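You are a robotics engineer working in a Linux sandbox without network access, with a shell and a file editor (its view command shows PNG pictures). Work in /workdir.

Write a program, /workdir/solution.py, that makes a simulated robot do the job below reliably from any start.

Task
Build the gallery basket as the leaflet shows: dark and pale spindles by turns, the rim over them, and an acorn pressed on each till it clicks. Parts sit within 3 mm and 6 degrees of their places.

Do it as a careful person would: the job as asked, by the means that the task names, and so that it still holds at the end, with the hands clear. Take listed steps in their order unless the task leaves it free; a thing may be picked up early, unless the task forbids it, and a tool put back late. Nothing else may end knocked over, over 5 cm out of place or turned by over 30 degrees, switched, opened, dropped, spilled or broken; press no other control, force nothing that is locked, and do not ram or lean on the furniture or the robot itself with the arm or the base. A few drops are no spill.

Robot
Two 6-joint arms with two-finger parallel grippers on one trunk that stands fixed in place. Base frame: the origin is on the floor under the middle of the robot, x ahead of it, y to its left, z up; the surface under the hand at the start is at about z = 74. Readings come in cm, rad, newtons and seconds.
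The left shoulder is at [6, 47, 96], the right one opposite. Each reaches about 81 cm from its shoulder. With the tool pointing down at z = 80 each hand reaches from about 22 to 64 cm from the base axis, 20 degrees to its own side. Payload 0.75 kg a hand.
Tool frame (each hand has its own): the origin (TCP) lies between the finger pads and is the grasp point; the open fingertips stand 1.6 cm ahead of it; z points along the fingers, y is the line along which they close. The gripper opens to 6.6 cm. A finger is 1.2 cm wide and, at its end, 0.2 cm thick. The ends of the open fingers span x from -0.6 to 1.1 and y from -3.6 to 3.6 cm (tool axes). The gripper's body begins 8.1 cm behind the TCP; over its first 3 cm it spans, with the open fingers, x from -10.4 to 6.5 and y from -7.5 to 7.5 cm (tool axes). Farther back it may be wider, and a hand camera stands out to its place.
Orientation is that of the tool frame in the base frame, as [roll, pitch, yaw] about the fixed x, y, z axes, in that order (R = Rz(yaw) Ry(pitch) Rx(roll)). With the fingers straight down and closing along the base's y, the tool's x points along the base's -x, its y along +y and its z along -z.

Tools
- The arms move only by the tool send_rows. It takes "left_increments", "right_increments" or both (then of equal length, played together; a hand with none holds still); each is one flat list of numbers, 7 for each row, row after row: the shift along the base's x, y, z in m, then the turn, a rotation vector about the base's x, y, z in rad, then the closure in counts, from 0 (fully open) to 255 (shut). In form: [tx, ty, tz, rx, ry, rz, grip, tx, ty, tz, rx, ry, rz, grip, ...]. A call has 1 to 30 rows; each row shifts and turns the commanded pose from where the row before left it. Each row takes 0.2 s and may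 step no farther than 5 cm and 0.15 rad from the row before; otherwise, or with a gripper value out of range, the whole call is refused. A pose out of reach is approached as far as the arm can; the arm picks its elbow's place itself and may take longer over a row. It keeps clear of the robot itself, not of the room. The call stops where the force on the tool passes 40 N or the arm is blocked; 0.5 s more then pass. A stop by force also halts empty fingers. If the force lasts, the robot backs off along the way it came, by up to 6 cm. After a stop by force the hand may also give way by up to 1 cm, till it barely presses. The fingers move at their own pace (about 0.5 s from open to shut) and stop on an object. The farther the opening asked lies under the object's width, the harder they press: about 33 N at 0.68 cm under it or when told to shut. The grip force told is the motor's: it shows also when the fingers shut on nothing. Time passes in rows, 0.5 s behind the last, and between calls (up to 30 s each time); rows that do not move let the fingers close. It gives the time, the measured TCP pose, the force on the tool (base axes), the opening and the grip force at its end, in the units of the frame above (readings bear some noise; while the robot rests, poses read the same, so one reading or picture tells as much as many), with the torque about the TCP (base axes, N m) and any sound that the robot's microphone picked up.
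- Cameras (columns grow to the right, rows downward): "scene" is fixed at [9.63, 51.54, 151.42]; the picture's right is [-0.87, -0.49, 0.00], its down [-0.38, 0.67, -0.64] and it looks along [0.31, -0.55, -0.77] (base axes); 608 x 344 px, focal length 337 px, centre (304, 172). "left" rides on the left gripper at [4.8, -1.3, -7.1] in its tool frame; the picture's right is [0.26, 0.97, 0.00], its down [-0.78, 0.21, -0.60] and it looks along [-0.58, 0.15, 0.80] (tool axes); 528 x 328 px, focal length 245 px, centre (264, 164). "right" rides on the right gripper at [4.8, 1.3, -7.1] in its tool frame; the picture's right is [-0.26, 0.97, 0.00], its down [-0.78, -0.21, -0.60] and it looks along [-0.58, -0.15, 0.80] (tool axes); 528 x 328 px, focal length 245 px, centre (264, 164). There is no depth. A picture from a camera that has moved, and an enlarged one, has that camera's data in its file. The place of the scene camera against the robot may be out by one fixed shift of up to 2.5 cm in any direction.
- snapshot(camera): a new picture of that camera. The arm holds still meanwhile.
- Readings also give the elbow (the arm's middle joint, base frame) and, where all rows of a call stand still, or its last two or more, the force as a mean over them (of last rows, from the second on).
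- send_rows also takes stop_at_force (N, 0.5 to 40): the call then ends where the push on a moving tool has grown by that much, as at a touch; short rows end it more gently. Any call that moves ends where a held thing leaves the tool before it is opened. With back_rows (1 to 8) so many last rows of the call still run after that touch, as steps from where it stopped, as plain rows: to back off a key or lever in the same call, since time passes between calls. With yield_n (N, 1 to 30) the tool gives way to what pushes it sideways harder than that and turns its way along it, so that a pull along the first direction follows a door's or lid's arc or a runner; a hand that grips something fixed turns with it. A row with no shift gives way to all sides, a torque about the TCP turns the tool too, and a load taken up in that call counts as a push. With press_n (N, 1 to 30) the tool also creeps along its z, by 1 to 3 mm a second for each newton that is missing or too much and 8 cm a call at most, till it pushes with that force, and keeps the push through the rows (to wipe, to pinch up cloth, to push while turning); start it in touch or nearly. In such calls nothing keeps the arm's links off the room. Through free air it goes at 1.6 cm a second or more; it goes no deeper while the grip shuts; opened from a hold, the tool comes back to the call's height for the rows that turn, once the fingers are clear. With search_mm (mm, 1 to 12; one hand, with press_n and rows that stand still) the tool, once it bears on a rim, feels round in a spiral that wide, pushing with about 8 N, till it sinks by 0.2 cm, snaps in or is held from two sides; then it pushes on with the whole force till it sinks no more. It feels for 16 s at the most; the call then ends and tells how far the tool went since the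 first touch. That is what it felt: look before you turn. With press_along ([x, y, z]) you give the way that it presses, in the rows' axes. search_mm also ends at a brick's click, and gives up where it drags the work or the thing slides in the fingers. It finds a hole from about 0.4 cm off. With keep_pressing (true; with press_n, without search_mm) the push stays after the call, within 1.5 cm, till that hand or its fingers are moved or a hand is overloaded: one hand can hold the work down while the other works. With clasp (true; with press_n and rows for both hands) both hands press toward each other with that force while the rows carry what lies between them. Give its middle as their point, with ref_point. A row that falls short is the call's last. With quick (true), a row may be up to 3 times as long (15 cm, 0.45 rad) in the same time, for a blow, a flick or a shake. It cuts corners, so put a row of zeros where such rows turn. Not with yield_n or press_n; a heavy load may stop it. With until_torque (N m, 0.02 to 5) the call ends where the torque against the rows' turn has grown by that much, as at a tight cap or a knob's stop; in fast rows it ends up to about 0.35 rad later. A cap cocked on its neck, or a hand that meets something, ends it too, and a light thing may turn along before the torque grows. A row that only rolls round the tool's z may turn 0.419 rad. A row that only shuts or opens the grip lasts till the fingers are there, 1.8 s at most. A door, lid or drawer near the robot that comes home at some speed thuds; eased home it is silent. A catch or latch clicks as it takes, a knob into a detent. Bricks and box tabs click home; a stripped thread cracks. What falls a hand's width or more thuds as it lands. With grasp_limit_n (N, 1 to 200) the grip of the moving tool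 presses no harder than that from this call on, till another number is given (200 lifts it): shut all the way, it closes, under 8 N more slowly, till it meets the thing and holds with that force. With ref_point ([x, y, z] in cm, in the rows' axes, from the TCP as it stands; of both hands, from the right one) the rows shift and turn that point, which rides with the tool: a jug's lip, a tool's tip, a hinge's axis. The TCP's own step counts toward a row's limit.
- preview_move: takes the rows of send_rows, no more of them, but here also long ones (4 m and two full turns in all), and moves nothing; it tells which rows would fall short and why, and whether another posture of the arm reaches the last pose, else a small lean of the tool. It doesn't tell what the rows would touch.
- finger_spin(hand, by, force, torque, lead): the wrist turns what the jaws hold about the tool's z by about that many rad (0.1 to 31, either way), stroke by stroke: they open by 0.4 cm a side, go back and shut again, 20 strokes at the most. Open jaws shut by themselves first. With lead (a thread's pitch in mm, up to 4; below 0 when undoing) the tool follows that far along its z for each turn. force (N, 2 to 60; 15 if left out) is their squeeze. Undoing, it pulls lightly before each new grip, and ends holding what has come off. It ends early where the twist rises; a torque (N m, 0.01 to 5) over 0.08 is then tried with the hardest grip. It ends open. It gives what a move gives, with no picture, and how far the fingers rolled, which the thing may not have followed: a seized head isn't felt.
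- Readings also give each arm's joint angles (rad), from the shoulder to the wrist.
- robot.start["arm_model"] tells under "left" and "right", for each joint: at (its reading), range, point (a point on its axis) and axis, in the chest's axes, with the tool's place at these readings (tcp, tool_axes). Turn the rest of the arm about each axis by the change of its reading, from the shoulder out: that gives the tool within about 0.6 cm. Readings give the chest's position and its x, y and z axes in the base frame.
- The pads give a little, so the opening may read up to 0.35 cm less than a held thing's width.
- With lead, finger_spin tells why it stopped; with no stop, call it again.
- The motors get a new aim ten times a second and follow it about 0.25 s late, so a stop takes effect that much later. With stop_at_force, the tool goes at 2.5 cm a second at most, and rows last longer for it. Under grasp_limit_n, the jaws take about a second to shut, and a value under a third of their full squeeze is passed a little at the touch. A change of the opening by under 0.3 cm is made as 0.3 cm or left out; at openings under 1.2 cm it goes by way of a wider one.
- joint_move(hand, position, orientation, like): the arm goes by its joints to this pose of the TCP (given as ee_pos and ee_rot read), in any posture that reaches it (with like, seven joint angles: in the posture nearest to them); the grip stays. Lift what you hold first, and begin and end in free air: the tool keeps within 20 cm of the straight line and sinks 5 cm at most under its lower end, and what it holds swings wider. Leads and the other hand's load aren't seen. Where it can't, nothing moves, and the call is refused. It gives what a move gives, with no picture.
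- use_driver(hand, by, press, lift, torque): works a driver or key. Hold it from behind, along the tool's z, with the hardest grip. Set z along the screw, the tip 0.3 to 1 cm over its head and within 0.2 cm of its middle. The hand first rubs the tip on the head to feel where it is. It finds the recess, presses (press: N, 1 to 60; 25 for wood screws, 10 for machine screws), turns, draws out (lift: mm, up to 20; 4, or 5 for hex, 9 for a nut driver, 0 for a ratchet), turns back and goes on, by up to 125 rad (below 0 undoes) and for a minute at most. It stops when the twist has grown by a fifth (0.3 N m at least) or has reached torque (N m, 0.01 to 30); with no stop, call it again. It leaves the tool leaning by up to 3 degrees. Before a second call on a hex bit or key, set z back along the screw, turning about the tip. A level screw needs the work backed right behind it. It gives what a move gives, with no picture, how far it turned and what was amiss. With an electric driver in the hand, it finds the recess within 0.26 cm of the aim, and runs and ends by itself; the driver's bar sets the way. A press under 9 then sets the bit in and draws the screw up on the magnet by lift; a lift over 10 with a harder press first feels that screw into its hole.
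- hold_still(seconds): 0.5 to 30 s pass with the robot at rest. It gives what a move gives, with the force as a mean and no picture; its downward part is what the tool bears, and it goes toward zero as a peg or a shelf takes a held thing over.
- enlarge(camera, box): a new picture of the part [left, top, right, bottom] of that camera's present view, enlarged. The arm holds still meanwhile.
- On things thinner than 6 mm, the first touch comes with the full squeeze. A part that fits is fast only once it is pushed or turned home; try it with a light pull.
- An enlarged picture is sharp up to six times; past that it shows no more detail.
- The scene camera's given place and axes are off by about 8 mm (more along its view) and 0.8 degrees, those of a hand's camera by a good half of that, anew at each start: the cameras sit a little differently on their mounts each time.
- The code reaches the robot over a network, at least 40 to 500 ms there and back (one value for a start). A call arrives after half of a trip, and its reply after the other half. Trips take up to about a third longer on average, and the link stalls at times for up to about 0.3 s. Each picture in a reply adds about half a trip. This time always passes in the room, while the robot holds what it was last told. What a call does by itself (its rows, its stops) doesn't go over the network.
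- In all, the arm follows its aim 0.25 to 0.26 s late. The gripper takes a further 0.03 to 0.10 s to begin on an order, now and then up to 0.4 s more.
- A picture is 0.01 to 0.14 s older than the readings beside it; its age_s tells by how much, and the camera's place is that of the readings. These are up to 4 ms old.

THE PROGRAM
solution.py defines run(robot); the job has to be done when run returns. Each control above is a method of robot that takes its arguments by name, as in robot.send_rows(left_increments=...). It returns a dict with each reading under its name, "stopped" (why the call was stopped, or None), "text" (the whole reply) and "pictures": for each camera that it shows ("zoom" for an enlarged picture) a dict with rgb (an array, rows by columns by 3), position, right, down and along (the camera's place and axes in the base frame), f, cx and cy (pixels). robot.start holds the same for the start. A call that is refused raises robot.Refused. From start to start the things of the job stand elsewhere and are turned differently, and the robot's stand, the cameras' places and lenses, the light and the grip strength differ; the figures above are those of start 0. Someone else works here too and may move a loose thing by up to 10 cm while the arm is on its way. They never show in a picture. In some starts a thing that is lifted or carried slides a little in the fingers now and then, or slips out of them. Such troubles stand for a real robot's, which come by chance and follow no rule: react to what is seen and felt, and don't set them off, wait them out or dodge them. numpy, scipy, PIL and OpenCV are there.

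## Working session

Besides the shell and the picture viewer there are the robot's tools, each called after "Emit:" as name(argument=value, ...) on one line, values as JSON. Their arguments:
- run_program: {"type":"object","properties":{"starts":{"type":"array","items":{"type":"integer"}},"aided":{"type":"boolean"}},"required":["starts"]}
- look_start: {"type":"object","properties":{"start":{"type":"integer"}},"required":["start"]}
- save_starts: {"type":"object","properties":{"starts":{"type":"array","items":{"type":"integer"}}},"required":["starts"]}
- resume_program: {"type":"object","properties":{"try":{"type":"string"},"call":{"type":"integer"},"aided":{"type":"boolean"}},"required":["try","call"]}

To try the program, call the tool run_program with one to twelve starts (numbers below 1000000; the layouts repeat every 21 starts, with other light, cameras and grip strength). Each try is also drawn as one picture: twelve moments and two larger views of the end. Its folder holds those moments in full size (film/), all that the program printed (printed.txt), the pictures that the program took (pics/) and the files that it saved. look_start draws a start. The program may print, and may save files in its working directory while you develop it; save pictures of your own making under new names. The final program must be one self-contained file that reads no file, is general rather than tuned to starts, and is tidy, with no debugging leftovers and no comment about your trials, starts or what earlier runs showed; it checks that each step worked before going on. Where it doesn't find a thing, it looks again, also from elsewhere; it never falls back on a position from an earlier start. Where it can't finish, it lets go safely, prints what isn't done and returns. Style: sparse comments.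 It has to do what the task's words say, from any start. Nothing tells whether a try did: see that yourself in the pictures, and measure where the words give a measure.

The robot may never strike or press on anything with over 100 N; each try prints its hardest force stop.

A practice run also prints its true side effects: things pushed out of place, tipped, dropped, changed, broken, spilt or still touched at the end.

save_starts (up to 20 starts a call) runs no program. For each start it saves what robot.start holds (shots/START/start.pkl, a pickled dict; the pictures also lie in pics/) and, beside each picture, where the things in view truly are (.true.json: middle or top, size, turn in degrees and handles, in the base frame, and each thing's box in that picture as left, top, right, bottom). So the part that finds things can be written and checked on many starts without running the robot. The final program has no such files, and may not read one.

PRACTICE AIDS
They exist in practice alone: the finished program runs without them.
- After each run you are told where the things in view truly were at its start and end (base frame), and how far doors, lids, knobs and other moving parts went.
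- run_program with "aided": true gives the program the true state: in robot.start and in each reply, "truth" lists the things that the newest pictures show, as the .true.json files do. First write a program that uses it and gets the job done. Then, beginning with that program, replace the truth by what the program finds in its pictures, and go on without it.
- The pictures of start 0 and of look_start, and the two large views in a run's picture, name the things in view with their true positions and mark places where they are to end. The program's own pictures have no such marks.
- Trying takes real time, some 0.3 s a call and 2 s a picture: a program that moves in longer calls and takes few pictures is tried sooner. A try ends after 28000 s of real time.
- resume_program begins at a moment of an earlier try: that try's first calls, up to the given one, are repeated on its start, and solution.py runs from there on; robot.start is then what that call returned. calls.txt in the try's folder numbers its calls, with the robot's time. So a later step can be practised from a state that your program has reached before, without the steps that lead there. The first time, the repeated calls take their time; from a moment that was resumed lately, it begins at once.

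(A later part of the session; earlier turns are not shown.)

```bash
cd /workdir; cat src/50_job.py
```

```text
ORDER = (("dark", 4), ("pale", 4), ("rim", 1), ("acorn", 8))
SURVEY = ((32, 42), (50, 40), (64, 24), (48, 18), (32, 18), (34, -4), (56, -2))
PATIENCE, MOST_KNOCKS = 30, 5  # Steps without progress, and stops by force, after which the job is given up.


class Job(Bench):
    def __init__(self, robot):
        super().__init__(robot)
        self.calibration = Calibration(self.arms)
        self.dish = self.rim = self.site = None
        self.surveys = 0

    def all_of(self, *kinds):
        return [part for part in self.parts if part.kind in kinds]

    def seated(self, *kinds):
        return [part for part in self.all_of(*kinds) if part.seat is not None]

    def sight(self, view, places):
        """Uses the dish or the rim, where the picture shows them well, to calibrate the arm."""
        seen = False
        for kind in places:
            T, score = spot_round(view, kind)
            fit = fit_round(view, kind, T, 1.5, 0.05) if score > 0.3 else None
            if fit and fit.share > 0.65 and fit.count > 120:
                places[kind], seen = self.calibration.add(view, fit, places[kind]), True
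        return seen

    def survey(self, places):
        """Pictures of the whole table, each time from other sides."""
        views, turn = [], ASIDE[self.surveys % 3]
        self.surveys += 1
        for arm in self.free:
            if arm.grip:
                arm.fingers(OPEN)
            for x, y in SURVEY:
                T = self.lookout(arm, np.array([x, arm.sign * y, TABLE]), 42, turn, lowest=27)
                if T is not None:
                    self.travel(arm, T, rest=1)
                    views.append(arm.look())
                    self.sight(views[-1], places)
        return views

    def calibrate(self, places, dish):
        for arm in sorted(self.free, key=lambda arm: arm.parked):
            if arm.grip:
                arm.fingers(OPEN)
            for turn, tilt, roll, distance in ((0, -0.1, 1.5, 27), (0.7, 0.3, 0, 26), (0, 0.45, 0, 27), (-0.7, 0.3, 0, 26),
                                               (0, -0.1, -1.5, 26), (0, 0.5, -2.6, 25), (0, -0.3, 0, 24)):
                T = self.lookout(arm, dish[:3, 3] + UP * DISH_TOP, distance, turn, tilt, roll)
                if T is not None:
                    self.travel(arm, T, rest=1)
                    if not self.sight(arm.look(apply(dish, circle(DISH_R, 1, 16)), 2.5), places):
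                        self.sight(arm.look(), places)
                    dish = dish if places["dish"] is None else self.calibration.where(places["dish"])

    def begin(self):
        """Calibrates the arms and maps the table."""
        for arm in self.arms:
            arm.rise(max(0, TABLE + 32 - arm.tool()[2, 3]))
        places = {"dish": None, "rim": None}
        views = self.survey(places)
        if None in places.values():
            raise Trouble("the dish or the rim is not to be seen")
        self.calibrate(places, self.calibration.where(places["dish"]))
        for view in views:
            view.T, view.tool = view.arm.camera(view.q)[0], view.arm.tool(view.q)
            view.cast = np.median(view.arm.casts or [np.zeros(3)], 0)
        racks = [find_rack(views, "dark")]
        racks.append(find_rack(views, "pale", racks[0]))
        self.parts = [Part(kind, self.calibration.where(place)) for kind, place in places.items()]
        self.dish, self.rim = self.parts
        for kind, rack in zip(("dark", "pale"), racks):
            self.parts += [Part(kind, pose(foot + UP * (RACK_TOP - TENON))) for foot in rack]
        self.parts += [Part("acorn", on_table(*p[:2])) for p, _ in find_acorns(views)[:8]]
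        self.room = Room(views, racks, self.parts)
        if len(self.all_of("acorn")) < 8:
            self.astray = "acorn"
        self.site = self.choose_site()
        log('begin', 'dish', self.dish.T[:3, 3], 'rim', self.rim.T[:3, 3], 'site', self.site, 'acorns', np.array([p.T[:2, 3] for p in self.all_of('acorn')]).round(1).tolist())

    def search(self, kind):
        """Looks the table over for acorns or spindles that are not on the map."""
        self.astray, known, views = None, self.all_of(kind), self.survey({})
        if kind == "acorn":
            poses = [on_table(*p[:2], height=DISH_FLOOR * (gap(p, self.dish.middle) < RECESS_R)) for p, _ in find_acorns(views)]
        else:
            standing = [T for T in find_standing(views, kind) if gap(T[:3, 3], self.dish.middle) > DISH_R + 2]
            poses = [T for T in find_fallen(views, kind, 0) + standing + find_fallen(views, kind, RACK_TOP)
                     if clearances(Part(kind, T).middle, self.room.posts) > 0]
        found = [part for part in (Part(kind, T) for T in poses)
                 if all(gap(part.middle, other.middle) > 2 for other in known if other.seat is None)]
        log('search', kind, np.array([np.r_[T[:3, 3], T[:3, 2]] for T in poses]).round(1).tolist(), len(found))
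        if not found:
            raise Trouble("no more %s parts are to be seen" % kind)
        self.parts += found[:dict(ORDER)[kind] - len(known)]

    def find_round(self, part):
        """Looks the table over for the rim or the empty dish."""
        view, (T, score) = max(((view, spot_round(view, part.kind)) for view in self.survey({})), key=lambda seen: seen[1][1])
        if score > 0.2:
            view = self.peer(T[:3, 3], 28, 18).look()
            fit = fit_round(view, part.kind, spot_round(view, part.kind)[0], 1.5, 0.05)
            log('found', part.kind, between(part.T, fit.T), score, fit.share, fit.count)
            if fit.share > 0.4 and fit.count > 60:
                part.T, part.lost = fit.T, False
                return
        raise Trouble("the %s is not to be seen" % part.kind)

    def recover_basket(self):
        """Looks for the half-built basket round the place where it was."""
        was = self.dish.T
        view = self.peer(self.dish.middle + UP * 5, 30, 18, ASIDE[self.dish.snags % 3]).look()
        self.dish.snags += 1
        for offset in np.vstack([circle(r, 0, max(2 * r, 1)) for r in range(0, 11, 2)]):
            self.move_basket(shifted(was, offset))
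            if self.find_basket(view, 1.5, self.dish.middle):
                self.dish.lost = False
                return
        self.move_basket(was)
        raise Trouble("the basket is not to be seen")

    def route(self, site):
        return np.linspace(self.dish.T[:3, 3], site, 12)

    def shadow(self, acorn):
        """About where the hand's body is when it takes this acorn."""
        back = min(((arm.base - acorn.middle) * (1, 1, 0) for arm in self.arms), key=np.linalg.norm)
        return acorn.middle + unit(back) * np.clip(np.linalg.norm(back) - 58, 0, 12)

    def choose_site(self):
        """A place for the dish where both hands reach all its holes, with a free way to it."""
        acorns, here = self.all_of("acorn"), self.dish.T[:3, 3]
        posts = self.posts(self.dish, *acorns)
        shadows = [self.shadow(acorn) for acorn in acorns if gap(self.shadow(acorn), acorn.middle) > 7]
        sites = [here] + [np.array([x, y, TABLE]) for x in np.arange(10.5, 24) + self.room.front for y in range(-10, 11)]

        def cost(site):
            reach = max(gap(site, self.left.base) - 2, gap(site, self.right.base))
            way = clearances(self.route(site)[3:], posts, 15).min() - DISH_R if site is not here else 9
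            edge = np.interp(site[0] - self.room.front, (10.5, 11.5, 17), (2.6, 1.65, 0))
            return max(reach, 54) + edge + 2 * (site is not here) + 0.03 * gap(site, here) + 10 * max(1.5 - way, 0) \
                + sum(max(17 - gap(site, p), 0) for p in shadows)
        return min(sites, key=cost)

    def stray(self):
        """An acorn to be moved early: it is in the dish's way, or the finished basket would shield it."""
        for acorn in sorted(self.all_of("acorn"), key=lambda acorn: acorn.snags):
            if acorn.snags < 2 and not self.seated("dark") and gap(self.route(self.site), acorn.middle).min() < DISH_R + 2.5:
                return acorn
            if acorn.snags < 3 and gap(self.site, self.shadow(acorn)) < 16.5:
                if not acorn.snags or self.plan(acorn, lambda arm: [acorn.T], BOLD):
                    return acorn
        return None

    def spots(self, arm, part):
        """Free places on the table where this arm works well, the best first."""
        grid = table_grid(2.0).reshape(-1, 3)
        grid = grid[(grid[:, 0] > self.room.front + 4) & (grid[:, 1] < self.room.left - 5) & (gap(grid, arm.base) < 58)]
        posts = np.vstack([self.posts(part), posts_at(self.route(self.site), DISH_R + 4, 11)])
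        space = clearances(grid, posts, 9)
        score = 10 - 0.05 * abs(gap(grid, arm.base) - 40) - 0.01 * gap(grid, part.middle) + 0.15 * space \
            - 0.15 * np.maximum(self.room.front + 10 - grid[:, 0], 0) - 0.04 * np.maximum(abs(grid[:, 1]) - 30, 0)
        return [p for p, _ in peaks(score * (space > 3.5), grid, 6.0, 1.0)[:5]]

    def roomy(self, part, poses):
        return [T for T in poses if clearances(apply(T, part.hull()), self.posts(part)).min() > 2.3]

    def shift(self, part):
        """Stands an acorn on a free spot or, failing that, lays a part down so that it can be set upright."""
        def standing(arm):
            return [pose(p) for p in self.spots(arm, part)]

        def laid(arm):
            posts, righting = self.posts(part), [(grip, width) for grip, width in part.grips() if grip[2, 2] < -0.65]
            poses = [lying(p + UP * part.radius, arm.outward(p) + turn, part.length / 2)
                     for p in self.spots(arm, part)[:3] for turn in (0, 0.6, -0.6, 1.2, -1.2)]
            return [T for T in self.roomy(part, poses)
                    if any(self.easiest(arm, T, grip, part.spins, posts, width + 2)[0] < 2.5 for grip, width in righting)]

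        acorn, way = part.kind == "acorn", None
        if acorn or not part.upright:
            way = acorn and self.plan(part, standing) or not part.upright and self.plan(part, laid) \
                or self.plan(part, lambda arm: [part.T], BOLD)
        if not way:
            if part.snags > 3 and not part.round:
                self.lose(part, "the %s part is given up where it lies")
            raise Trouble("the %s part cannot be taken where it lies" % part.kind)
        arm, grip, width, goal = way
        goals = [goal] if goal is not part.T else []
        self.take(arm, part, grip, width)
        if not self.set_down(arm, goals):
            self.put_aside(arm)

    def put_aside(self, arm):
        """Sets the held part down on a free spot: upright if it is an acorn, else just as it is held."""
        def as_held(p):
            T = pose(p, hand_axes(arm.outward(p), 0)) @ arm.hold
            lowest = T[2, 3] - TABLE + (part.profile @ (-np.hypot(*T[:2, 2]), T[2, 2])).min()
            return shifted(T, UP * max(-lowest, TIP[2] + 0.1))

        part = arm.load
        spots = [] if part.round else self.spots(arm, part)
        upright = [pose(p) for p in spots if part.kind == "acorn"]
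        if not any(self.set_down(arm, goals) for goals in (upright, self.roomy(part, map(as_held, spots)), [part.T])):
            raise Trouble("there is no place to put the %s part down" % part.kind)

    def centre_dish(self):
        """Draws the dish to its site with a fingertip in its hollow."""
        arm = self.peer(self.dish.middle, 26, 14)
        self.refit(self.dish, arm.look(apply(self.dish.T, self.dish.hull()), 2.5), 1.0)
        way, posts = unit((self.site - self.dish.T[:3, 3]) * (1, 1, 0)), self.posts(self.dish)
        ends = [on_table(*p[:2], height=DISH_FLOOR) for p in
                (self.dish.T[:3, 3] + way * (RECESS_R - 1.8), self.site + way * (RECESS_R - 1.0))]
        options = []
        for arm in self.free:
            for lean in (0, 0.2, 0.4, 0.6):
                grip = tip_pose(UP * 0.5 * lean, hand_axes(0, lean))
                costs, poses = zip(*(self.easiest(arm, T, grip, spins(36), posts, 0) for T in ends))
                options.append((sum(costs), arm, poses))
        cost, arm, (first, last) = min(options, key=lambda option: option[0])
        if cost == np.inf:
            self.site = self.dish.T[:3, 3]
            raise Trouble("the dish cannot be drawn nearer")
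        arm.fingers(0)
        self.travel(arm, shifted(first, UP * 3), rest=1)
        arm.settle(shifted(first, UP * 1.5), within=0.25, height=0.5)
        self.refit(self.dish, arm.look(), 0.8)
        floor = arm.lower(shifted(first, -UP * 0.6), TIP, 0.4) - 0.6
        log('tow', arm.side, 'floor', floor + DISH_FLOOR, first[:3, 2], last[:3, 2])
        here, count = arm.tool(), int(gap(first[:3, 3], last[:3, 3]) / 2.5) + 1
        for k in range(count):
            arm.line(nudge(here, between(here, shifted(last, UP * floor)) * (k + 1) / count), 0.6)
        arm.line(shifted(arm.tool(), UP * 4 - way * 0.5), 1.0)
        self.dish.T = on_table(*self.site[:2], heading(self.dish.T[:3, 0]))
        places = {"dish": None}
        self.calibrate(places, self.dish.T)
        if places["dish"] is None:
            self.lose(self.dish, "the %s is not to be seen")
        self.dish.T = self.calibration.where(places["dish"])
        log('towed', self.dish.T[:3, 3], self.site)

    def place_of(self, kind, hole):
        """Where a part belongs on the dish."""
        height = DISH_TOP - TENON + {"rim": COLLAR, "acorn": COLLAR + RIM_TOP}.get(kind, 0)
        return self.dish.T @ pose(HOLES[hole] * (kind != "rim") + UP * height)

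    def open_places(self, kind, arm):
        """Where a part of this kind may go next: spindles from the far side, acorns from the near side."""
        if kind == "rim":
            return [self.place_of(kind, 0)]
        holes = set(range(8)) - {part.seat for part in self.seated(kind)}
        if kind != "acorn":
            far = gap(apply(self.dish.T, HOLES), self.left.base).argmax()
            dark = min([part.seat for part in self.seated("dark")] or [far])
            holes = [hole for hole in holes if (hole - dark) % 2 == (kind == "pale")]
        return sorted((self.place_of(kind, hole) for hole in holes),
                      key=lambda T: gap(T[:3, 3], arm.base), reverse=kind != "acorn")

    def move_basket(self, T):
        change = T @ inv(self.dish.T)
        for part in [self.dish] + self.seated("dark", "pale", "rim", "acorn"):
            part.T = change @ part.T

    def find_basket(self, view, shift, point, doubt=0.06):
        """Updates the dish and all that is built on it, if the picture tells well where the point on it is."""
        guess = on_table(*self.dish.T[:2, 3], heading(self.dish.T[:3, 0]))
        self.dish.holes = list(set(range(8)) - {part.seat for part in self.seated("dark", "pale")})
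        lifted = inv(view.tool @ view.arm.hold) @ guess if view.arm.load is self.rim else None
        if self.rim.seat is None:
            shown = [(part, part.tenon) for part in [self.dish] + self.seated("dark", "pale")]
        else:
            capped = [acorn.seat for acorn in self.seated("acorn")]
            shown = [(part, 0) for part in self.seated("rim", "acorn")] + [
                (part, COLLAR + RIM_TOP) for part in self.seated("dark", "pale") if part.seat not in capped]

        def model(eye, step):
            edges = []
            for part, low in shown:
                frame = inv(self.dish.T) @ part.T
                for P, N, kind in part.edges(apply(inv(frame), eye), step, low=low):
                    P, N = apply(frame, P), N @ frame[:3, :3].T
                    seen = np.ones(len(P), bool) if lifted is None else past_rim(apply(lifted, eye), apply(lifted, P))
                    edges.append((P[seen], N[seen], kind))
            return edges

        fit = Fit([view], model, guess, [shift, shift, 0.2, 0.01, 0.01, 0.05], shift)
        log('  basket', between(guess, fit.T), 'share %.2f n %d doubt %.3f' % (fit.share, fit.count, fit.doubt_at(point)))
        if fit.share < 0.45 or fit.count < 50 or fit.doubt_at(point) > doubt:
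            return False
        self.move_basket(fit.T)
        return True

    def aim(self, arm, hole):
        """Finds the held part's place from just above it, or else from farther back."""
        goal, here, near = self.place_of(arm.load.kind, hole), arm.tool(), arm.look()
        if not self.find_basket(near, 1.0, goal[:3, 3]):
            top = self.dish.middle + UP * (2 if self.rim.seat is None else 8)
            T = self.lookout(arm, top, 24, tilt=min(np.arccos(-here[2, 2]), 0.6) - 0.3, lowest=10)
            if T is not None:
                self.travel(arm, T, rest=1)
            if not (self.find_basket(arm.look(), 1.5, goal[:3, 3], 0.08) or self.find_basket(near, 1.0, goal[:3, 3], 0.15)):
                self.lose(self.dish, "the %s is not where it was")
            self.travel(arm, shifted(here, (self.place_of(arm.load.kind, hole) - goal)[:3, 3]), rest=1)
        return self.place_of(arm.load.kind, hole)

    def fetch(self, kind):
        """Picks up the next part of this kind, or first makes it ready for that."""
        loose = [part for part in self.all_of(kind) if part.seat is None]
        if not loose:
            return self.search(kind)
        part = min(loose, key=lambda part: (part.snags - 1.5 * part.upright, gap(part.middle, self.dish.middle)))
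        part.snags += 1
        if part.lost:
            return self.find_round(part)
        if kind == "acorn" or not part.upright:
            self.examine(part)
        way = None
        for care in (1.0, BOLD) if part.upright or kind != "acorn" else ():
            way = way or self.plan(part, lambda arm: self.open_places(kind, arm), care)
        if not way:
            return self.shift(part)
        arm, grip, width, _ = way
        self.take(arm, part, grip, width)
        part.snags = 0
        if part.round:
            self.feel(arm)

    def push_on(self, arm, T, goal, clicks):
        """Pushes the held acorn onto its peg; if it slides in the fingers instead of clicking, checks that it is on."""
        if arm.clicks <= clicks:
            arm.lower(shifted(T, UP * 0.1), arm.hold[:3, 3], 0.3)
        if arm.clicks <= clicks:
            arm.press((8, 12, 16))
        if arm.clicks <= clicks:
            self.feel(arm)
            held = inv(goal) @ arm.tool() @ arm.hold
            log('  unclicked at', held[:3, 3], held[:3, 2])
            if gap(held[:3, 3], (0, 0)) > 0.75 or held[2, 3] > 0.5 or held[2, 2] < 0.96:
                raise Trouble("an acorn is not on its peg")

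    def press_home(self, acorn):
        """Presses an acorn that sits on its peg till it clicks, with the fingertips astride its top."""
        acorn.snags += 1
        posts, unclicked = self.posts(acorn), self.unclicked()
        options = [(*self.easiest(arm, acorn.T, tip_pose((0.1, 0, 2.05), hand_axes(0, lean)), acorn.spins, posts, 1.0), arm)
                   for arm in self.free for lean in np.arange(0, 0.7, 0.1)]
        _, T, arm = min(options, key=lambda option: option[0] + 0.3 * option[2].parked)
        if T is None:
            raise Trouble("an acorn is out of reach")
        grip = inv(acorn.T) @ T
        self.travel(arm, shifted(T, UP * 3), rest=1)
        self.find_basket(arm.look(), 0.8, acorn.middle)
        arm.fingers(1.0)
        T = acorn.T @ grip
        arm.line(shifted(T, UP * 1.2), 0.7)
        arm.settle(shifted(T, UP * 0.8), within=0.12)
        arm.lower(shifted(T, -UP * 0.2), TIP, 0.3)
        log('  on top', arm.side, T[:3, 2], arm.tip() - apply(T, TIP))
        if self.unclicked() >= unclicked:
            arm.press((10, 14, 18, 22), 0.11, then=2.6)
        arm.fingers(2.6)
        arm.rise(3.5, 0.7)
        if self.unclicked() >= unclicked:
            raise Trouble("an acorn did not click")
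        acorn.snags = 3

    def sink(self, arm, T):
        """Lets the held spindle or rim down till it rests."""
        left = arm.lower(T, arm.hold[:3, 3])
        if left > 0.2:
            arm.wiggle(8, 0.2)
            left = arm.lower(T, arm.hold[:3, 3])
        log('  seated', left)
        if left > 0.35:
            raise Trouble("the %s part does not go all the way down" % arm.load.kind)

    def stays(self, arm, part):
        """Tells whether a part is seen in its place."""
        fit = part.rest_fit(arm.look(None if part.round else apply(part.T, part.hull()), 1.5), part.T, 0.6)
        log('  check', part.kind, between(part.T, fit.T), 'share %.2f n %d' % (fit.share, fit.count))
        return fit.share > 0.35 and fit.count > 20

    def fit_in(self, arm):
        """Puts the held part in its place and checks that it stays there."""
        part, clicks = arm.load, arm.clicks
        part.snags += 1
        mouth = {"rim": PEG, "acorn": PEG - RIM_TOP}.get(part.kind, TENON)
        goal = self.carry(arm, self.open_places(part.kind, arm), mouth + 2.5)
        if goal is None:
            return self.put_aside(arm)
        hole = 0 if part.round else gap(apply(self.dish.T, HOLES), goal[:3, 3]).argmin()
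        T, goal = self.enter(arm, lambda: self.aim(arm, hole), mouth)
        self.push_on(arm, T, goal, clicks) if part.kind == "acorn" else self.sink(arm, T)
        clicked = arm.clicks > clicks
        part.seat, part.snags = hole, 3 * clicked
        self.release(arm, goal)
        arm.fingers(min(arm.width + 3.5, OPEN))
        if not (clicked or self.stays(arm, part) or self.stays(self.peer(part.middle, 26, 14), part)):
            part.seat = None
            self.lose(part, "the %s part did not stay in its place")

    def missing(self):
        return {kind: count - len(self.seated(kind)) for kind, count in ORDER if len(self.seated(kind)) < count}

    def unclicked(self):
        return max(len(self.seated("acorn")) - sum(arm.clicks for arm in self.arms), 0)

    def work_left(self):
        return 2 * sum(self.missing().values()) + self.unclicked()

    def step(self):
        """Does the next piece of work."""
        if self.site is None:
            return self.begin()
        kind = next(iter(self.missing()), None)
        holder = next((arm for arm in self.arms if arm.load), None)
        loose = min(self.seated("acorn"), key=lambda acorn: acorn.snags) if self.unclicked() else None
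        stray = self.stray() if self.rim.seat is None and not holder else None
        if holder and (holder.load.kind != kind or holder.load.snags > 2):
            self.put_aside(holder)
        elif self.dish.lost:
            self.recover_basket() if self.seated("dark") else self.find_round(self.dish)
        elif holder:
            self.fit_in(holder)
        elif self.astray and self.surveys < 5:
            self.search(self.astray)
        elif stray:
            stray.snags += 1
            self.examine(stray)
            self.shift(stray)
        elif gap(self.dish.T[:3, 3], self.site) > 3 and not self.seated("dark"):
            self.centre_dish()
        elif loose and (loose.snags < 2 or not kind):
            self.press_home(loose)
        else:
            self.fetch(kind)

    def back_off(self):
        """Lifts a hand that is down among the parts."""
        for arm in self.arms:
            if arm.tip()[2] < TABLE + 14:
                arm.rise(3.5, 0.7)

    def let_go(self, arm):
        """Lets a held part down where it is, till it rests on something."""
        T = arm.tool() @ arm.hold
        arm.lower(shifted(arm.tool(), UP * (TABLE - T[2, 3])), arm.hold[:3, 3], 0.3)
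        self.release(arm, arm.tool() @ arm.hold)


def attempt(robot, action, *arguments):
    try:
        action(*arguments)
        return True
    except (Trouble, robot.Refused) as trouble:
        print("Setback:", trouble)  #final
        log('SETBACK', trouble)
        return False


def run(robot):
    robot = Recorder(robot)  #dev
    job = Job(robot)
    job = prepare(robot, job)  #dev
    least, idle = job.work_left(), 0
    while job.work_left() and idle < PATIENCE and sum(arm.knocks for arm in job.arms) < MOST_KNOCKS:
        if not attempt(robot, job.step):
            attempt(robot, job.back_off)
        least, idle = min(least, job.work_left()), 0 if job.work_left() < least else idle + 1
        if checkpoint(job): break  #dev
    for arm in job.arms:
        for way in (job.put_aside, job.put_aside, job.let_go, job.let_go):
            if arm.load:
                attempt(robot, way, arm)
    for arm in job.arms:
        attempt(robot, job.park, arm) or attempt(robot, job.park, arm)
    for kind, count in job.missing().items():
        print("Not done: %d %s part(s) not in place" % (count, kind))
    if job.unclicked():
        print("Not done: %d acorn(s) did not click" % job.unclicked())
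```

```bash
cd /workdir; cat src/30_arm.py
```

```text
OPEN = 6.6
PLATFORM_FRONT, PLATFORM_TOP = 17.0, 83.0

# Doubt about an arm's errors: joint zeros, sag of four joints, base shift, camera shift and camera turn.
ERROR_SPREAD = np.r_[0.03, 0.02, 0.02, 0.03, 0.03, 0.05, 0.005, 0.005, 0.006, 0.006, 0.1, 0.1, 0.3,
                     0.4, 0.4, 0.9, 0.007, 0.007, 0.007]
JOINT_PLAY = np.array([0.004, 0.014, 0.01, 0.003, 0.005, 0.003])
JOINT_STIFFNESS = np.array([4300, 26000, 22000, 1000, 3700, 1000])  # N cm per rad


def hand_points(opening):
    """Points on the hand's hull in the tool frame."""
    points = []
    for z in np.arange(1.6, -6.7, -0.8):
        x0, x1, y0, y1 = (np.interp(-z, -FINGER[:, 0], FINGER[:, k]) for k in (1, 2, 3, 4))
        points += [(x, side * (opening / 2 + y), z) for x in np.linspace(x0, x1, 3) for y in (y0, y1) for side in (1, -1)]
    points += [(x, y, z) for x in (-2.5, 0, 2.5) for y in np.linspace(-7.6, 7.6, 11) for z in (-8, -11)]
    points += [(x, y, z) for x, z in ((4.2, -8), (5.6, -7.1), (6.6, -8.5)) for y in (-3, -1, 1, 3)]
    points += [(x, y, z) for x, z in ((-4.5, -11), (-6.5, -10.8), (-8.7, -9.5), (-10.8, -11.8)) for y in (-4, -2, 0, 2, 4)]
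    return np.vstack([points] + [circle(4.0, z, 10) for z in (-14, -18, -22)])


OPEN_HAND = hand_points(OPEN)


def closure(width):
    return int(round(255 * np.clip(1 - width / OPEN, 0, 1)))


class Arm:
    """One arm. Poses given to it are true poses; it corrects them for its estimated errors."""

    def __init__(self, robot, side):
        self.robot, self.side, self.reply = robot, side, robot.start
        self.sign = 1 if side == "left" else -1
        self.chain = Chain(robot.start, side)
        self.base = self.chain.shoulder
        self.mount = inv(read_pose(robot.start, side)) @ camera_pose(robot.start["pictures"][side])
        self.lens = robot.start["pictures"][side]
        self.errors = np.zeros(len(ERROR_SPREAD))
        self.q = self.chain.ik(read_pose(robot.start, side), np.zeros(6))
        self.aim, self.slack, self.grip, self.casts = self.q.copy(), JOINT_PLAY / 2, 0, []
        self.load, self.hold, self.width, self.parked = None, None, 0.0, False
        self.clicks = self.knocks = 0

    def sag(self, q):
        T, axes, points = self.chain.fk(q, True)
        lever = (axes * np.cross(T[:3, 3] - 10 * T[:3, 2] - points, -UP)).sum(1)
        return lever[1:5] / (50, 30, 10, 10)

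    def bent(self, q):
        return self.errors[:6] + np.r_[0, self.errors[6:10] * self.sag(q), 0]

    def tool(self, q=None):
        q = self.q if q is None else q
        return shifted(self.chain.fk(q + self.bent(q)), self.errors[10:13])

    def tip(self):
        return apply(self.tool(), TIP)

    def burden(self):
        return apply(self.hold, self.load.hull()) if self.load else None

    def true_mount(self):
        return self.mount @ pose(self.errors[13:16], rot(self.errors[16:19]))

    def camera(self, q):
        """The camera's pose and how it changes with the errors."""
        tool = self.tool(q)
        T = tool @ self.true_mount()
        J = self.chain.jacobian(q + self.bent(q), T[:3, 3] - self.errors[10:13])
        return T, np.hstack([J, J[:, 1:5] * self.sag(q), np.eye(6)[:, :3], np.kron(np.eye(2), (tool @ self.mount)[:3, :3])])

    def solve(self, T, near=None):
        q = self.chain.ik(shifted(T, -self.errors[10:13]), self.q if near is None else near)
        return q - self.bent(q)

    def posture(self, T):
        return self.solve(T, np.zeros(6))

    def comfort(self, T):
        """Positive where a pose is within easy reach and off the robot's platform."""
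        q = self.posture(T)
        hull = apply(self.chain.fk(q), OPEN_HAND)
        off = np.maximum(hull[:, 0] - PLATFORM_FRONT, hull[:, 2] - PLATFORM_TOP).min()
        return min(self.chain.comfort(q), 0.12 * (off - 1.5))

    def outward(self, p):
        return heading(np.asarray(p)[:2] - self.base[:2])

    @property
    def opening(self):
        return self.reply[self.side + "_grip_width"]

    @property
    def force(self):
        return np.array(self.reply.get(self.side + "_mean force", self.reply[self.side + "_wrist_force"]))

    def play(self, aims, rest=0, **options):
        """Sends the command through these postures."""
        rows, before = [], self.chain.fk(self.aim)
        for aim in aims:
            after = self.chain.fk(aim)
            d = between(before, after)
            n = int(max(np.linalg.norm(d[:3]) / 4.9, np.linalg.norm(d[3:]) / 0.149)) + 1
            rows += [[*(d[:3] / (100 * n)), *(d[3:] / n), self.grip]] * n
            before = after
        rows += [[0] * 6 + [self.grip]] * rest
        goal = aims[-1] if len(aims) else self.aim
        for first in range(0, len(rows), 30):
            increments = [float(v) for row in rows[first:first + 30] for v in row]
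            self.reply = self.robot.send_rows(**{self.side + "_increments": increments}, **options)
            heard = str(self.reply.get("heard"))
            self.clicks += heard.count("snap") + heard.count("click") - heard.count("pop")
            self.knocks += "force" in str(self.reply["stopped"])
            short = any("out of reach" in key for key in self.reply)
            if self.reply["stopped"] or short:
                break
        q = self.chain.ik(read_pose(self.reply, self.side), self.q if self.reply["stopped"] else goal)
        if self.reply["stopped"] or short:
            goal = q + short * np.sign(q - self.q) * self.play_band(q) / 2
        self.slack = np.clip(self.slack - (goal - self.aim) + (q - self.q), 0, self.play_band(q))
        self.q, self.aim, self.parked = q, goal.copy(), False
        if self.reply["stopped"] or short:
            raise Trouble("the %s arm did not get through: %s" % (self.side, self.reply["stopped"] or "out of reach"))

    def play_band(self, q):
        """How far each joint's command can reverse before friction lets the joint follow."""
        return JOINT_PLAY + np.eye(6)[1] * 0.022 * self.sag(q)[0]

    def follow(self, postures, **options):
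        """Moves through postures, carrying the present lag along and taking up the joints' play."""
        start, slack, last, aims = self.q, self.slack, self.q, []
        for q in postures:
            moved = abs(q - last) > JOINT_PLAY / 4
            slack, last = np.where(moved, (q < last) * self.play_band(q), slack), np.where(moved, q, last)
            aims.append(self.aim + self.slack + q - start - slack)
            aims[-1][2] = max(aims[-1][2], 0.05)
        self.play(aims, **options)
        self.slack = np.where(np.ptp([start] + postures, axis=0) > 0.15, slack, self.slack)

    def line(self, T, pace=3.0, **options):
        here = self.tool()
        d = between(here, T)
        n = int(max(np.linalg.norm(d[:3]) / pace, np.linalg.norm(d[3:]) / 0.12)) + 1
        postures = [self.q]
        for k in range(n):
            postures.append(self.solve(nudge(here, d * (k + 1) / n), postures[-1]))
        self.follow(postures[1:], **options)

    def rise(self, height, pace=3.0):
        self.line(shifted(self.tool(), UP * height), pace)

    def swing(self, q, **options):
        """Moves by the joints, easing in and out."""
        path = [self.chain.fk(self.q + (q - self.q) * u) for u in np.linspace(0, 1, 9)]
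        steps = abs(np.array([between(a, b) for a, b in zip(path, path[1:])]))
        n = int(1.25 * 8 * max(np.linalg.norm(steps[:, :3], axis=1).max() / 4.5,
                               np.linalg.norm(steps[:, 3:], axis=1).max() / 0.14)) + 1
        speed = np.minimum(np.minimum(np.arange(n) + 0.7, n - np.arange(n) - 0.3), 2.0)
        self.follow([self.q + (q - self.q) * u for u in np.cumsum(speed) / speed.sum()], **options)

    def creep(self, twist, point, **options):
        """A small step of a point that rides with the tool, if need be without reversing the shoulder."""
        here = self.tool()
        step = self.solve(nudge(here @ pose(point), twist) @ pose(-point)) - self.solve(here)
        if abs(step[1]) < 0.014 and abs(self.slack[1] - (step[1] < 0) * self.play_band(self.q)[1]) > 0.01:
            J = self.chain.jacobian(self.q + self.bent(self.q), apply(here, point) - self.errors[10:13])
            step = np.linalg.lstsq(J * (1, 0, 1, 1, 1, 1), twist, rcond=None)[0]
        self.follow([self.q + step], **options)

    def settle(self, T, point=TIP, within=0.1, height=0.2, lean=0.025, tries=6):
        """Creeps onto a pose until a point that rides with the tool is in place."""
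        for attempt in range(tries + 1):
            shift, turn = apply(T, point) - apply(self.tool(), point), between(self.tool(), T)[3:]
            level, upright = abs(shift[2]) < height, np.linalg.norm(turn) < lean
            good = np.hypot(*shift[:2]) < within and level and upright
            log('    settle', -shift, turn)
            if good or attempt == tries:
                return good
            if np.linalg.norm(shift) > 4:
                raise Trouble("the %s hand did not get to its place" % self.side)
            self.creep(np.r_[shift * (0.8, 0.8, 0.9 * (not level)), turn * (0.3 if upright else 0.9)], point)

    def lower(self, T, point, give=0.5):
        """Comes down onto a pose in short steps, or until blocked; returns the height left."""
        goal, lag, lead = apply(T, point), 0.0, self.aim - self.q
        off = apply(self.tool(), point) - goal
        while off[2] > 0.08 and lag < give:
            aim = max(off[2] - min(0.3, give + 0.1 - lag), -0.1)
            self.creep(np.r_[-0.8 * off[:2], aim - off[2], 0, 0, 0], point, rest=1)
            off = apply(self.tool(), point) - goal
            lag = max(lag + off[2] - aim, 0)
            log('   lower', off, 'lag %.2f' % lag, 'F', self.force)
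        if lag > 0.25:
            self.play([self.q + lead])
        return off[2]

    def push(self, force):
        """The change of the joints' command that presses the fingertips with this force."""
        return force @ self.chain.jacobian(self.q, self.tip())[:3] / JOINT_STIFFNESS

    def press(self, forces, lean=0.0, then=None):
        """Presses down with these forces in turn, till something clicks or gives way; may then open to a width."""
        before, start, clicks = self.aim, self.tip(), self.clicks
        taut, out, back = before + self.slack * (0, 0.8, 0.8, 0, 0, 0), toward(self.outward(start)), 0.0
        # A hand that sinks is drawn toward the shoulder, so the push leans away from it.
        way = lean * out + self.tool()[:3, 2] * (0.35, 0.35, 0) - UP
        for force in forces:
            self.play([taut + self.push(force * way + 4 * back * out)], rest=2)
            log('  push', force, self.tip() - start, self.force, self.opening)
            back += (start - self.tip()) @ out
            if self.clicks != clicks or gap(self.tip(), start) > 0.55 or start[2] - self.tip()[2] > 0.55:
                break
        self.grip = closure(then) if then else self.grip
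        self.play([before])

    def wiggle(self, force, radius):
        """Circles a little under a light push, by the two joints that have the least play."""
        before = self.aim
        swing = JOINT_PLAY[[0, 4]] / 2 + radius / np.array([gap(self.tip(), self.base), self.chain.hand + 5])
        turns = np.arange(12) * np.pi / 3
        self.play([before + self.push(-force * UP) + (swing[0] * np.cos(a), 0, 0, 0, -swing[1] * np.sin(a), 0) for a in turns] + [before])

    def fingers(self, width):
        self.grip = closure(width)
        self.play([], rest=1)

    def look(self, around=None, margin=0.6):
        """A picture from the hand, enlarged to frame the given points."""
        box = None
        if around is not None:
            C = apply(inv(self.tool() @ self.true_mount()), around)
            size = np.array(self.lens["rgb"].shape[1::-1], float)
            uv = (self.lens["cx"], self.lens["cy"]) + self.lens["f"] * C[:, :2] / np.maximum(C[:, 2:], 1)
            scale = self.lens["f"] / max(C[:, 2].mean(), 1)
            low, high = np.clip(uv.min(0) - margin * scale, 0, size), np.clip(uv.max(0) + margin * scale, 0, size)
            half = size / 2 * max(((high - low) / size).max(), scale / 45, 0.2)
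            middle = np.clip((low + high) / 2, half, size - half)
            if half[0] < 0.45 * size[0]:
                box = [int(round(v)) for v in (*(middle - half), *(middle + half))]
        if box:
            picture = self.robot.enlarge(camera=self.side, box=box)["pictures"]["zoom"]
        else:
            picture = self.robot.snapshot(camera=self.side)["pictures"][self.side]
        view = View(picture, self.tool() @ self.true_mount(), self.tool(), self.opening)
        if not box:
            tone = tones(view.rgb[::4, ::4]).reshape(-1, 3)
            table = tone[likeness("table", tone) > 0.9]
            if len(table) > 1000:
                self.casts.append(np.median(table, 0) - TABLE_TONE)
        view.arm, view.q, view.cast = self, self.q, np.median(self.casts or [np.zeros(3)], 0)
        return view

    def viewpoint(self, target, R, distance, high=0.25):
        """The tool pose with these axes that shows the target above the fingertips."""
        mount = self.true_mount()
        return pose(target - R @ (mount[:3, 3] + distance * unit(mount[:3, 2] - high * mount[:3, 1])), R)


class Calibration:
    """Estimates both arms' errors from sightings of the dish and the rim on the table."""

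    def __init__(self, arms):
        self.arms, self.sightings, self.places, self.cost = arms, [], [], 0.0

    def add(self, view, fit, place=None):
        """Takes in a sighting of a known place, else of a new one; returns that place."""
        turn = np.kron(np.eye(2), view.T[:3, :3].T)
        doubt = turn @ fit.doubt @ turn.T + np.diag([0.03] * 3 + [0.002] * 3) ** 2
        seen = (view.arm, view.q, inv(view.T) @ fit.T, np.linalg.cholesky(np.linalg.inv(doubt)).T)
        errors, places = [arm.errors for arm in self.arms], self.places
        for where in ([] if place is None else [place]) + [len(places)]:
            self.places = places + [np.r_[fit.T[:2, 3], heading(fit.T[:3, 0])]] * (where == len(places))
            cost = self.solve(self.sightings + [seen + (where,)])
            if cost < self.cost + 45:
                self.sightings.append(seen + (where,))
                self.cost = cost
                return where
            for arm, old in zip(self.arms, errors):
                arm.errors = old
        self.places = places
        return place

    def solve(self, sightings):
        n = len(ERROR_SPREAD)
        for _ in range(4):
            size = 2 * n + 3 * len(self.places)
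            rows = [np.eye(size)[:2 * n] / np.tile(ERROR_SPREAD, 2)[:, None]]
            misses = [-arm.errors / ERROR_SPREAD for arm in self.arms]
            for arm, q, relative, weight, place in sightings:
                camera, J = arm.camera(q)
                seen, (x, y, yaw) = camera @ relative, self.places[place]
                yaw = heading(seen[:3, 0]) + wrap(yaw - heading(seen[:3, 0]), np.pi / 4)
                J[:3] += np.cross(J[3:].T, seen[:3, 3] - camera[:3, 3]).T
                row, first = np.zeros((6, size)), n * self.arms.index(arm)
                row[:, first:first + n] = J
                row[[0, 1, 5], 2 * n + 3 * place + np.arange(3)] = -1
                weight = weight @ np.kron(np.eye(2), camera[:3, :3].T)
                rows.append(weight @ row)
                misses.append(weight @ between(seen, on_table(x, y, yaw)))
            A, b = np.vstack(rows), np.concatenate(misses)
            step = np.linalg.solve(A.T @ A + 1e-9 * np.eye(size), A.T @ b)
            for k, arm in enumerate(self.arms):
                arm.errors = arm.errors + step[k * n:(k + 1) * n]
            self.places = [place + d for place, d in zip(self.places, step[2 * n:].reshape(-1, 3))]
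        return ((A @ step - b) ** 2).sum()

    def where(self, place):
        return on_table(*self.places[place])
```

```bash
cd /workdir; cat src/35_room.py; cat exp/lg.sh; cat exp/sb.sh; cat res.sh; cat build.sh
```

```text
def posts_at(P, radius, height):
    """Obstacles are upright cylinders: x, y, radius and top."""
    P = np.atleast_2d(P)
    return np.c_[P[:, :2], np.full(len(P), radius), np.broadcast_to(TABLE + height, len(P))]


def clearances(points, posts, most=5.0):
    """Each point's distance from the nearest post."""
    flat = points.reshape(-1, 3)
    low, high, span = flat.min(0) - most, flat.max(0) + most, posts[:, 2:3]
    posts = posts[((posts[:, :2] + span > low[:2]) & (posts[:, :2] - span < high[:2])).all(1) & (posts[:, 3] > low[2])]
    beside = np.hypot(points[..., :1] - posts[:, 0], points[..., 1:2] - posts[:, 1]) - posts[:, 2]
    over = points[..., 2:] - posts[:, 3]
    return np.where(np.minimum(beside, over) > 0, np.hypot(beside, over), np.maximum(beside, over)).min(-1, initial=most)


def pinch(point, R, depth):
    """The tool pose that has the point between its pads, this far behind the fingertips."""
    return tip_pose(point + R[:, 2] * depth, R)


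def spins(n):
    return [pose(R=rot(UP * k * 2 * np.pi / n)) for k in range(n)]


class Part:
    """A part of the basket; its frame has the origin at its foot and z along its axis."""

    def __init__(self, kind, T):
        self.kind, self.T, self.seat, self.snags, self.lost = kind, T, None, 0, False
        self.profile = {"acorn": ACORN, "dish": DISH, "rim": RIM}.get(kind, SPINDLE)
        self.length, self.radius = self.profile[:, 1].max(), self.profile[:, 0].max()
        self.round, self.tenon = kind in ("dish", "rim"), (TENON + 0.1) * (self.profile is SPINDLE)
        self.spins, self.holes, self.failed = spins(8 if self.round else 36), list(range(8)), []

    @property
    def upright(self):
        return self.T[2, 2] > 0.9

    @property
    def middle(self):
        return apply(self.T, UP * self.length * 0.42)

    def hull(self):
        if self.round:
            return circle(self.radius, 0.0, 32)
        return np.linspace(0, self.length, int(self.length) + 2)[:, None] * UP

    def posts(self):
        if self.round:
            ring = apply(self.T, circle(self.radius - 1.25, self.length, 32))
            ring = posts_at(ring, 1.3, ring[:, 2] - TABLE)
            return np.vstack([ring, posts_at(self.T[:3, 3], 7.0, DISH_FLOOR)]) if self.kind == "dish" else ring
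        P = apply(self.T, self.hull())
        if self.kind != "acorn" and self.upright:
            return np.vstack([posts_at(P[5], 0.85, P[0, 2] + COLLAR - TABLE), posts_at(P[-1], 0.4, P[-1, 2] - TABLE)])
        return posts_at(P, 0.95, P[:, 2] - TABLE + 0.9 * (not self.upright))

    def grips(self, rough=False):
        """Tool poses in the part's frame, each with the width between the fingers; rough ones take an acorn askew."""
        if self.round:
            wall = toward(np.pi / 8) * HOLE_CIRCLE + UP * 0.6
            return [(pinch(wall, hand_axes(np.pi / 8 + side, 0), 0.35), RIM_OUT - RIM_IN) for side in (np.pi / 2, -np.pi / 2)]
        height, width = (0.8, 1.88) if self.kind == "acorn" else (8.5, 0.78)
        if self.upright:
            return [(pinch(UP * height, hand_axes(0, lean), 0.47 - 0.3 * abs(lean) if self.kind == "acorn" else 0.8), width)
                    for lean in np.arange(-0.2, 0.71, 0.1)]
        grips = [(pinch(UP * height, hand_axes(0, side * (np.pi / 2 - lean)), 0.3 if abs(lean) > 0.5 else 0.5), width)
                 for side in (1, -1) for lean in (0.9, 0.8, 0.7, 0.5, 0.25, 0, -0.25, -0.5, -0.7, -0.85)]
        if self.kind == "acorn":
            grips += [(pinch(UP * 1.21, np.array([side * Y, side * UP, X]).T, 0.4), self.length) for side in (1, -1)]
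            grips += [(pinch(UP, rot(X * skew) @ hand_axes(0, side * np.pi / 2 + lean), 0.3), 2.05)
                      for skew in (-0.7, -0.35, 0.35, 0.7) for side in (1, -1) for lean in (-0.8, -0.7, 0.7, 0.8) if rough]
        return grips

    def edges(self, eye, step, low=-1.0, high=99.0):
        if self.round:
            return round_model(self.kind, self.holes if self.seat is None else ())(eye, step)
        P, N = outline(self.profile, eye, step)
        keep = (P[:, 2] > low) & (P[:, 2] < high)
        return [(P[keep], N[keep], self.kind)]

    def fit(self, views, T, spread, reach, pivot=None, axes=np.eye(3), **span):
        """Fits the part from the guess T, turning it about a point of its own."""
        pivot = UP * self.length * 0.42 if pivot is None else pivot
        fit = Fit(views, lambda eye, step: [(P - pivot, N, kind) for P, N, kind in self.edges(eye + pivot, step, **span)],
                  T @ pose(pivot), spread, reach, axes)
        fit.T = fit.T @ pose(-pivot)
        return fit

    def rest_fit(self, view, T, shift):
        """Fits the part where it stands or lies at rest."""
        if self.round:
            level = pose(T[:3, 3], rot(UP * heading(T[:3, 0])))
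            return self.fit([view], level, [shift, shift, 0.2, 0.01, 0.01, 0.05], shift)
        if T[2, 2] > 0.9:
            return self.fit([view], T, [shift, shift, 0.1, 0.02, 0.02, 1e-3], shift, low=self.tenon - 0.05)
        across = unit(np.cross(UP, T[:3, 2]))
        return self.fit([view], T, [shift, shift, 0.15, 1e-3, 0.05, 0.25], shift,
                        axes=np.array([T[:3, 2], across, np.cross(T[:3, 2], across)]).T)


class Room:
    """The table's edges and what stands on it besides the parts of the basket."""

    def __init__(self, views, racks, parts):
        grid = table_grid(1.0)
        x, y = grid[..., 0], grid[..., 1]
        free = np.max([view.sees(grid, margin=0.3) * view.colour("table", grid) for view in views], 0) > 0.8
        self.front, self.left = x[free.mean(1) > 0.4].min(), y[:, free.mean(0) > 0.4].max()
        table = (x > self.front) & (y < self.left)
        height, known = np.zeros(x.shape), clearances(grid, np.vstack([part.posts() for part in parts])) < 1.5
        for rack in racks:
            along = unit(rack[-1] - rack[0])
            offset = abs((grid - rack.mean(0)) @ np.array([along, np.cross(UP, along)]).T) - (9.6, 2.2)
            height[offset.max(-1) < 0] = RACK_TOP
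            known |= offset.max(-1) < 1.7
        other = ndimage.binary_opening(table & ~free & ~known, np.ones((2, 2)))
        # Leaflets are tent cards that lean back from their lower edge.
        paper = ndimage.binary_opening(other & (consensus(views, "paper", grid) > 0.4), np.ones((2, 5)))
        foot = np.where(ndimage.binary_propagation(paper, mask=ndimage.binary_opening(other, np.ones((4, 4)))), x, 99).min(0)
        tent = (x >= foot) * np.minimum(1.75 * (x - ndimage.minimum_filter1d(foot, 7) + 1), 27)
        height = np.maximum(height, np.where(tent > 0, tent, other * (1 + 3 * ndimage.distance_transform_edt(other))))
        self.posts = posts_at(grid[height > 0], 0.7, height[height > 0])
#!/bin/sh
# lg.sh 031_start66 lo hi [extra filter]
grep -v -e settle -e '   lower' -e checkpoint -e 'examine' -e "stops so far" -e "SOUND stopped" ${4:+-e "$4"} runs/$1/log.txt | awk -F'[][]' -v lo=$2 -v hi=$3 '$2>=lo && $2<=hi' | sed -e 's/array//g' -e 's/  */ /g' -e 's/; the commanded.*//' | cut -c1-170
#!/bin/sh
for d in runs/$1_*; do echo "== $d"; grep "SETBACK\|DROP" $d/log.txt | sed -e 's/SETBACK //' -e 's/; the commanded.*//' -e 's/the right arm did not get through/R/' -e 's/the left arm did not get through/L/' -e 's/stopped in row.*hand)//' | cut -c1-70 | awk '{k=$0; sub(/^\[[0-9]*\]/,"",k); if(k!=p) print; p=k}' | head -${2:-8}; done
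#!/bin/sh
cd /workdir; echo "RUN, CK, STEPS = '$1', $2, $3" > tmp/args.py; ./build.sh tmp/args.py $4
#!/bin/sh
cd /workdir; cat src/*.py exp/dev.py "$@" | grep -v '#final' > solution.py; python3 -c "import ast;ast.parse(open('solution.py').read())"; python3 -m pyflakes solution.py 2>/dev/null | head
```

```bash
cd /workdir; ls runs/033_start63; grep -n "plan rim" -A70 runs/033_start63/log.txt | cut -c1-220 | head -130
```

```text
calls.txt
ck_1016.pkl
ck_1046.pkl
ck_1076.pkl
ck_1106.pkl
ck_112.pkl
ck_1136.pkl
ck_1166.pkl
ck_1196.pkl
ck_1226.pkl
ck_1256.pkl
ck_1286.pkl
ck_1316.pkl
ck_1346.pkl
ck_164.pkl
ck_176.pkl
ck_193.pkl
ck_208.pkl
ck_245.pkl
ck_256.pkl
ck_275.pkl
ck_292.pkl
ck_331.pkl
ck_344.pkl
ck_363.pkl
ck_378.pkl
ck_399.pkl
ck_414.pkl
ck_431.pkl
ck_443.pkl
ck_464.pkl
ck_477.pkl
ck_505.pkl
ck_536.pkl
ck_566.pkl
ck_596.pkl
ck_626.pkl
ck_63.pkl
ck_656.pkl
ck_686.pkl
ck_716.pkl
ck_746.pkl
ck_776.pkl
ck_806.pkl
ck_836.pkl
ck_86.pkl
ck_866.pkl
ck_896.pkl
ck_926.pkl
ck_956.pkl
ck_986.pkl
errors.pkl
film
film.png
log.txt
pics
printed.txt
rec.pkl
solution.py
325:[464] plan rim [37.63 23.81 74.  ] [0. 0. 1.] cost 0.04 ('left', array([ 0.,  0., -1.]), array([36.54, -1.11, 82.11]))
326-[468]     settle [ 0.05 -0.02  0.3 ] [ 0.01  0.   -0.01]
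327-[469]   refit rim [-0.06  0.02  0.01  0.   -0.    0.  ] share 0.98 n 409
328-[470]     settle [0.06 0.02 0.12] [-0.  0. -0.]
329-[471]   refit rim [-0.01  0.03  0.06  0.   -0.    0.  ] share 0.95 n 328
330-[473]     settle [-0.    0.04  0.25] [ 0. -0. -0.]
331-[473]     settle [-0.    0.04  0.72] [ 0. -0. -0.]
332-[474]     settle [-0.09  0.   -0.02] [ 0. -0. -0.]
333-[474]   at grip [-0.09  0.    0.01 -0.    0.    0.  ]
334-[475]   gripped 2.37 [-0.09  0.01 -0.04 -0.    0.    0.  ]
335-[477]   in hand [ 0.01 -0.07  0.06  0.   -0.   -0.  ] shares [0.96] 259
336-[477] checkpoint 477 t=808
337-[481]   basket [-0.04  0.02  0.02 -0.   -0.01  0.  ] share 0.88 n 199 doubt 0.046
338-[482]   in hand [-0.16  0.02  0.27  0.02  0.    0.01] shares [0.36 0.38 0.35 0.38 0.39 0.22 0.16 0.21 0.13] 106
339-[483]     settle [-0.01  0.01  0.33] [-0.   -0.    0.01]
340-[484]     settle [0.03 0.   0.19] [ 0.   -0.    0.01]
341-[484]   hover [-0.    0.06  0.59]
342-[485]    lower [ 0.04 -0.02  0.88] lag 0.00 F [ 1.2 -2.9  3.7]
343-[486]    lower [0.04 0.04 0.48] lag 0.00 F [ 0.9 -1.8  2.9]
344-[487]    lower [ 0.08 -0.01  0.22] lag 0.04 F [ 2.2 -3.3  5.1]
345-[488]    lower [ 0.13 -0.05  0.13] lag 0.25 F [ 1.1 -3.1  5.9]
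346-[489]    lower [ 0.14 -0.08  0.05] lag 0.40 F [ 1.8 -3.2  6.4]
347-[490]   entered 0
348-[491]    lower [0.01 0.09 1.12] lag 0.00 F [ 2.4 -6.4  6.4]
349-[492]    lower [ 0.03 -0.03  1.07] lag 0.25 F [ 0.9 -1.4  7.3]
350-[493]    lower [-0.07  0.04  0.69] lag 0.17 F [ 1.4 -3.5  7.3]
351-[494]    lower [-0.06  0.04  0.58] lag 0.35 F [-2.2  3.1  8.2]
352-[495]    lower [-0.04 -0.05  0.52] lag 0.54 F [-3.2  5.2 11.6]
353-[497]   seated 0.05129855392549132
354-[501]   check rim [-0.26  0.29  0.02  0.    0.01  0.  ] share 0.25 n 68
355-[505]   check rim [-0.13  0.29  0.26  0.01  0.    0.  ] share 0.21 n 64
356-[505] SETBACK the rim part did not stay in its place
357-[505] checkpoint 505 t=856
358-[536] SETBACK the rim is not to be seen
359-[536] checkpoint 536 t=906
360-[566] SETBACK the rim is not to be seen
361-[566] checkpoint 566 t=953
362-[596] SETBACK the rim is not to be seen
363-[596] checkpoint 596 t=1000
364-[626] SETBACK the rim is not to be seen
365-[626] checkpoint 626 t=1049
366-[656] SETBACK the rim is not to be seen
367-[656] checkpoint 656 t=1096
368-[686] SETBACK the rim is not to be seen
369-[686] checkpoint 686 t=1143
370-[716] SETBACK the rim is not to be seen
371-[716] checkpoint 716 t=1192
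372-[746] SETBACK the rim is not to be seen
373-[746] checkpoint 746 t=1239
374-[776] SETBACK the rim is not to be seen
375-[776] checkpoint 776 t=1286
376-[806] SETBACK the rim is not to be seen
377-[806] checkpoint 806 t=1335
378-[836] SETBACK the rim is not to be seen
379-[836] checkpoint 836 t=1382
380-[866] SETBACK the rim is not to be seen
381-[866] checkpoint 866 t=1430
382-[896] SETBACK the rim is not to be seen
383-[896] checkpoint 896 t=1480
384-[926] SETBACK the rim is not to be seen
385-[926] checkpoint 926 t=1528
386-[956] SETBACK the rim is not to be seen
387-[956] checkpoint 956 t=1575
388-[986] SETBACK the rim is not to be seen
389-[986] checkpoint 986 t=1624
390-[1016] SETBACK the rim is not to be seen
391-[1016] checkpoint 1016 t=1671
392-[1046] SETBACK the rim is not to be seen
393-[1046] checkpoint 1046 t=1719
394-[1076] SETBACK the rim is not to be seen
395-[1076] checkpoint 1076 t=1768
```

```bash
cd /workdir; python3 exp/show.py 3 0.9 033s63:477,481,482,501,505,469
```

```text
(no output)
```

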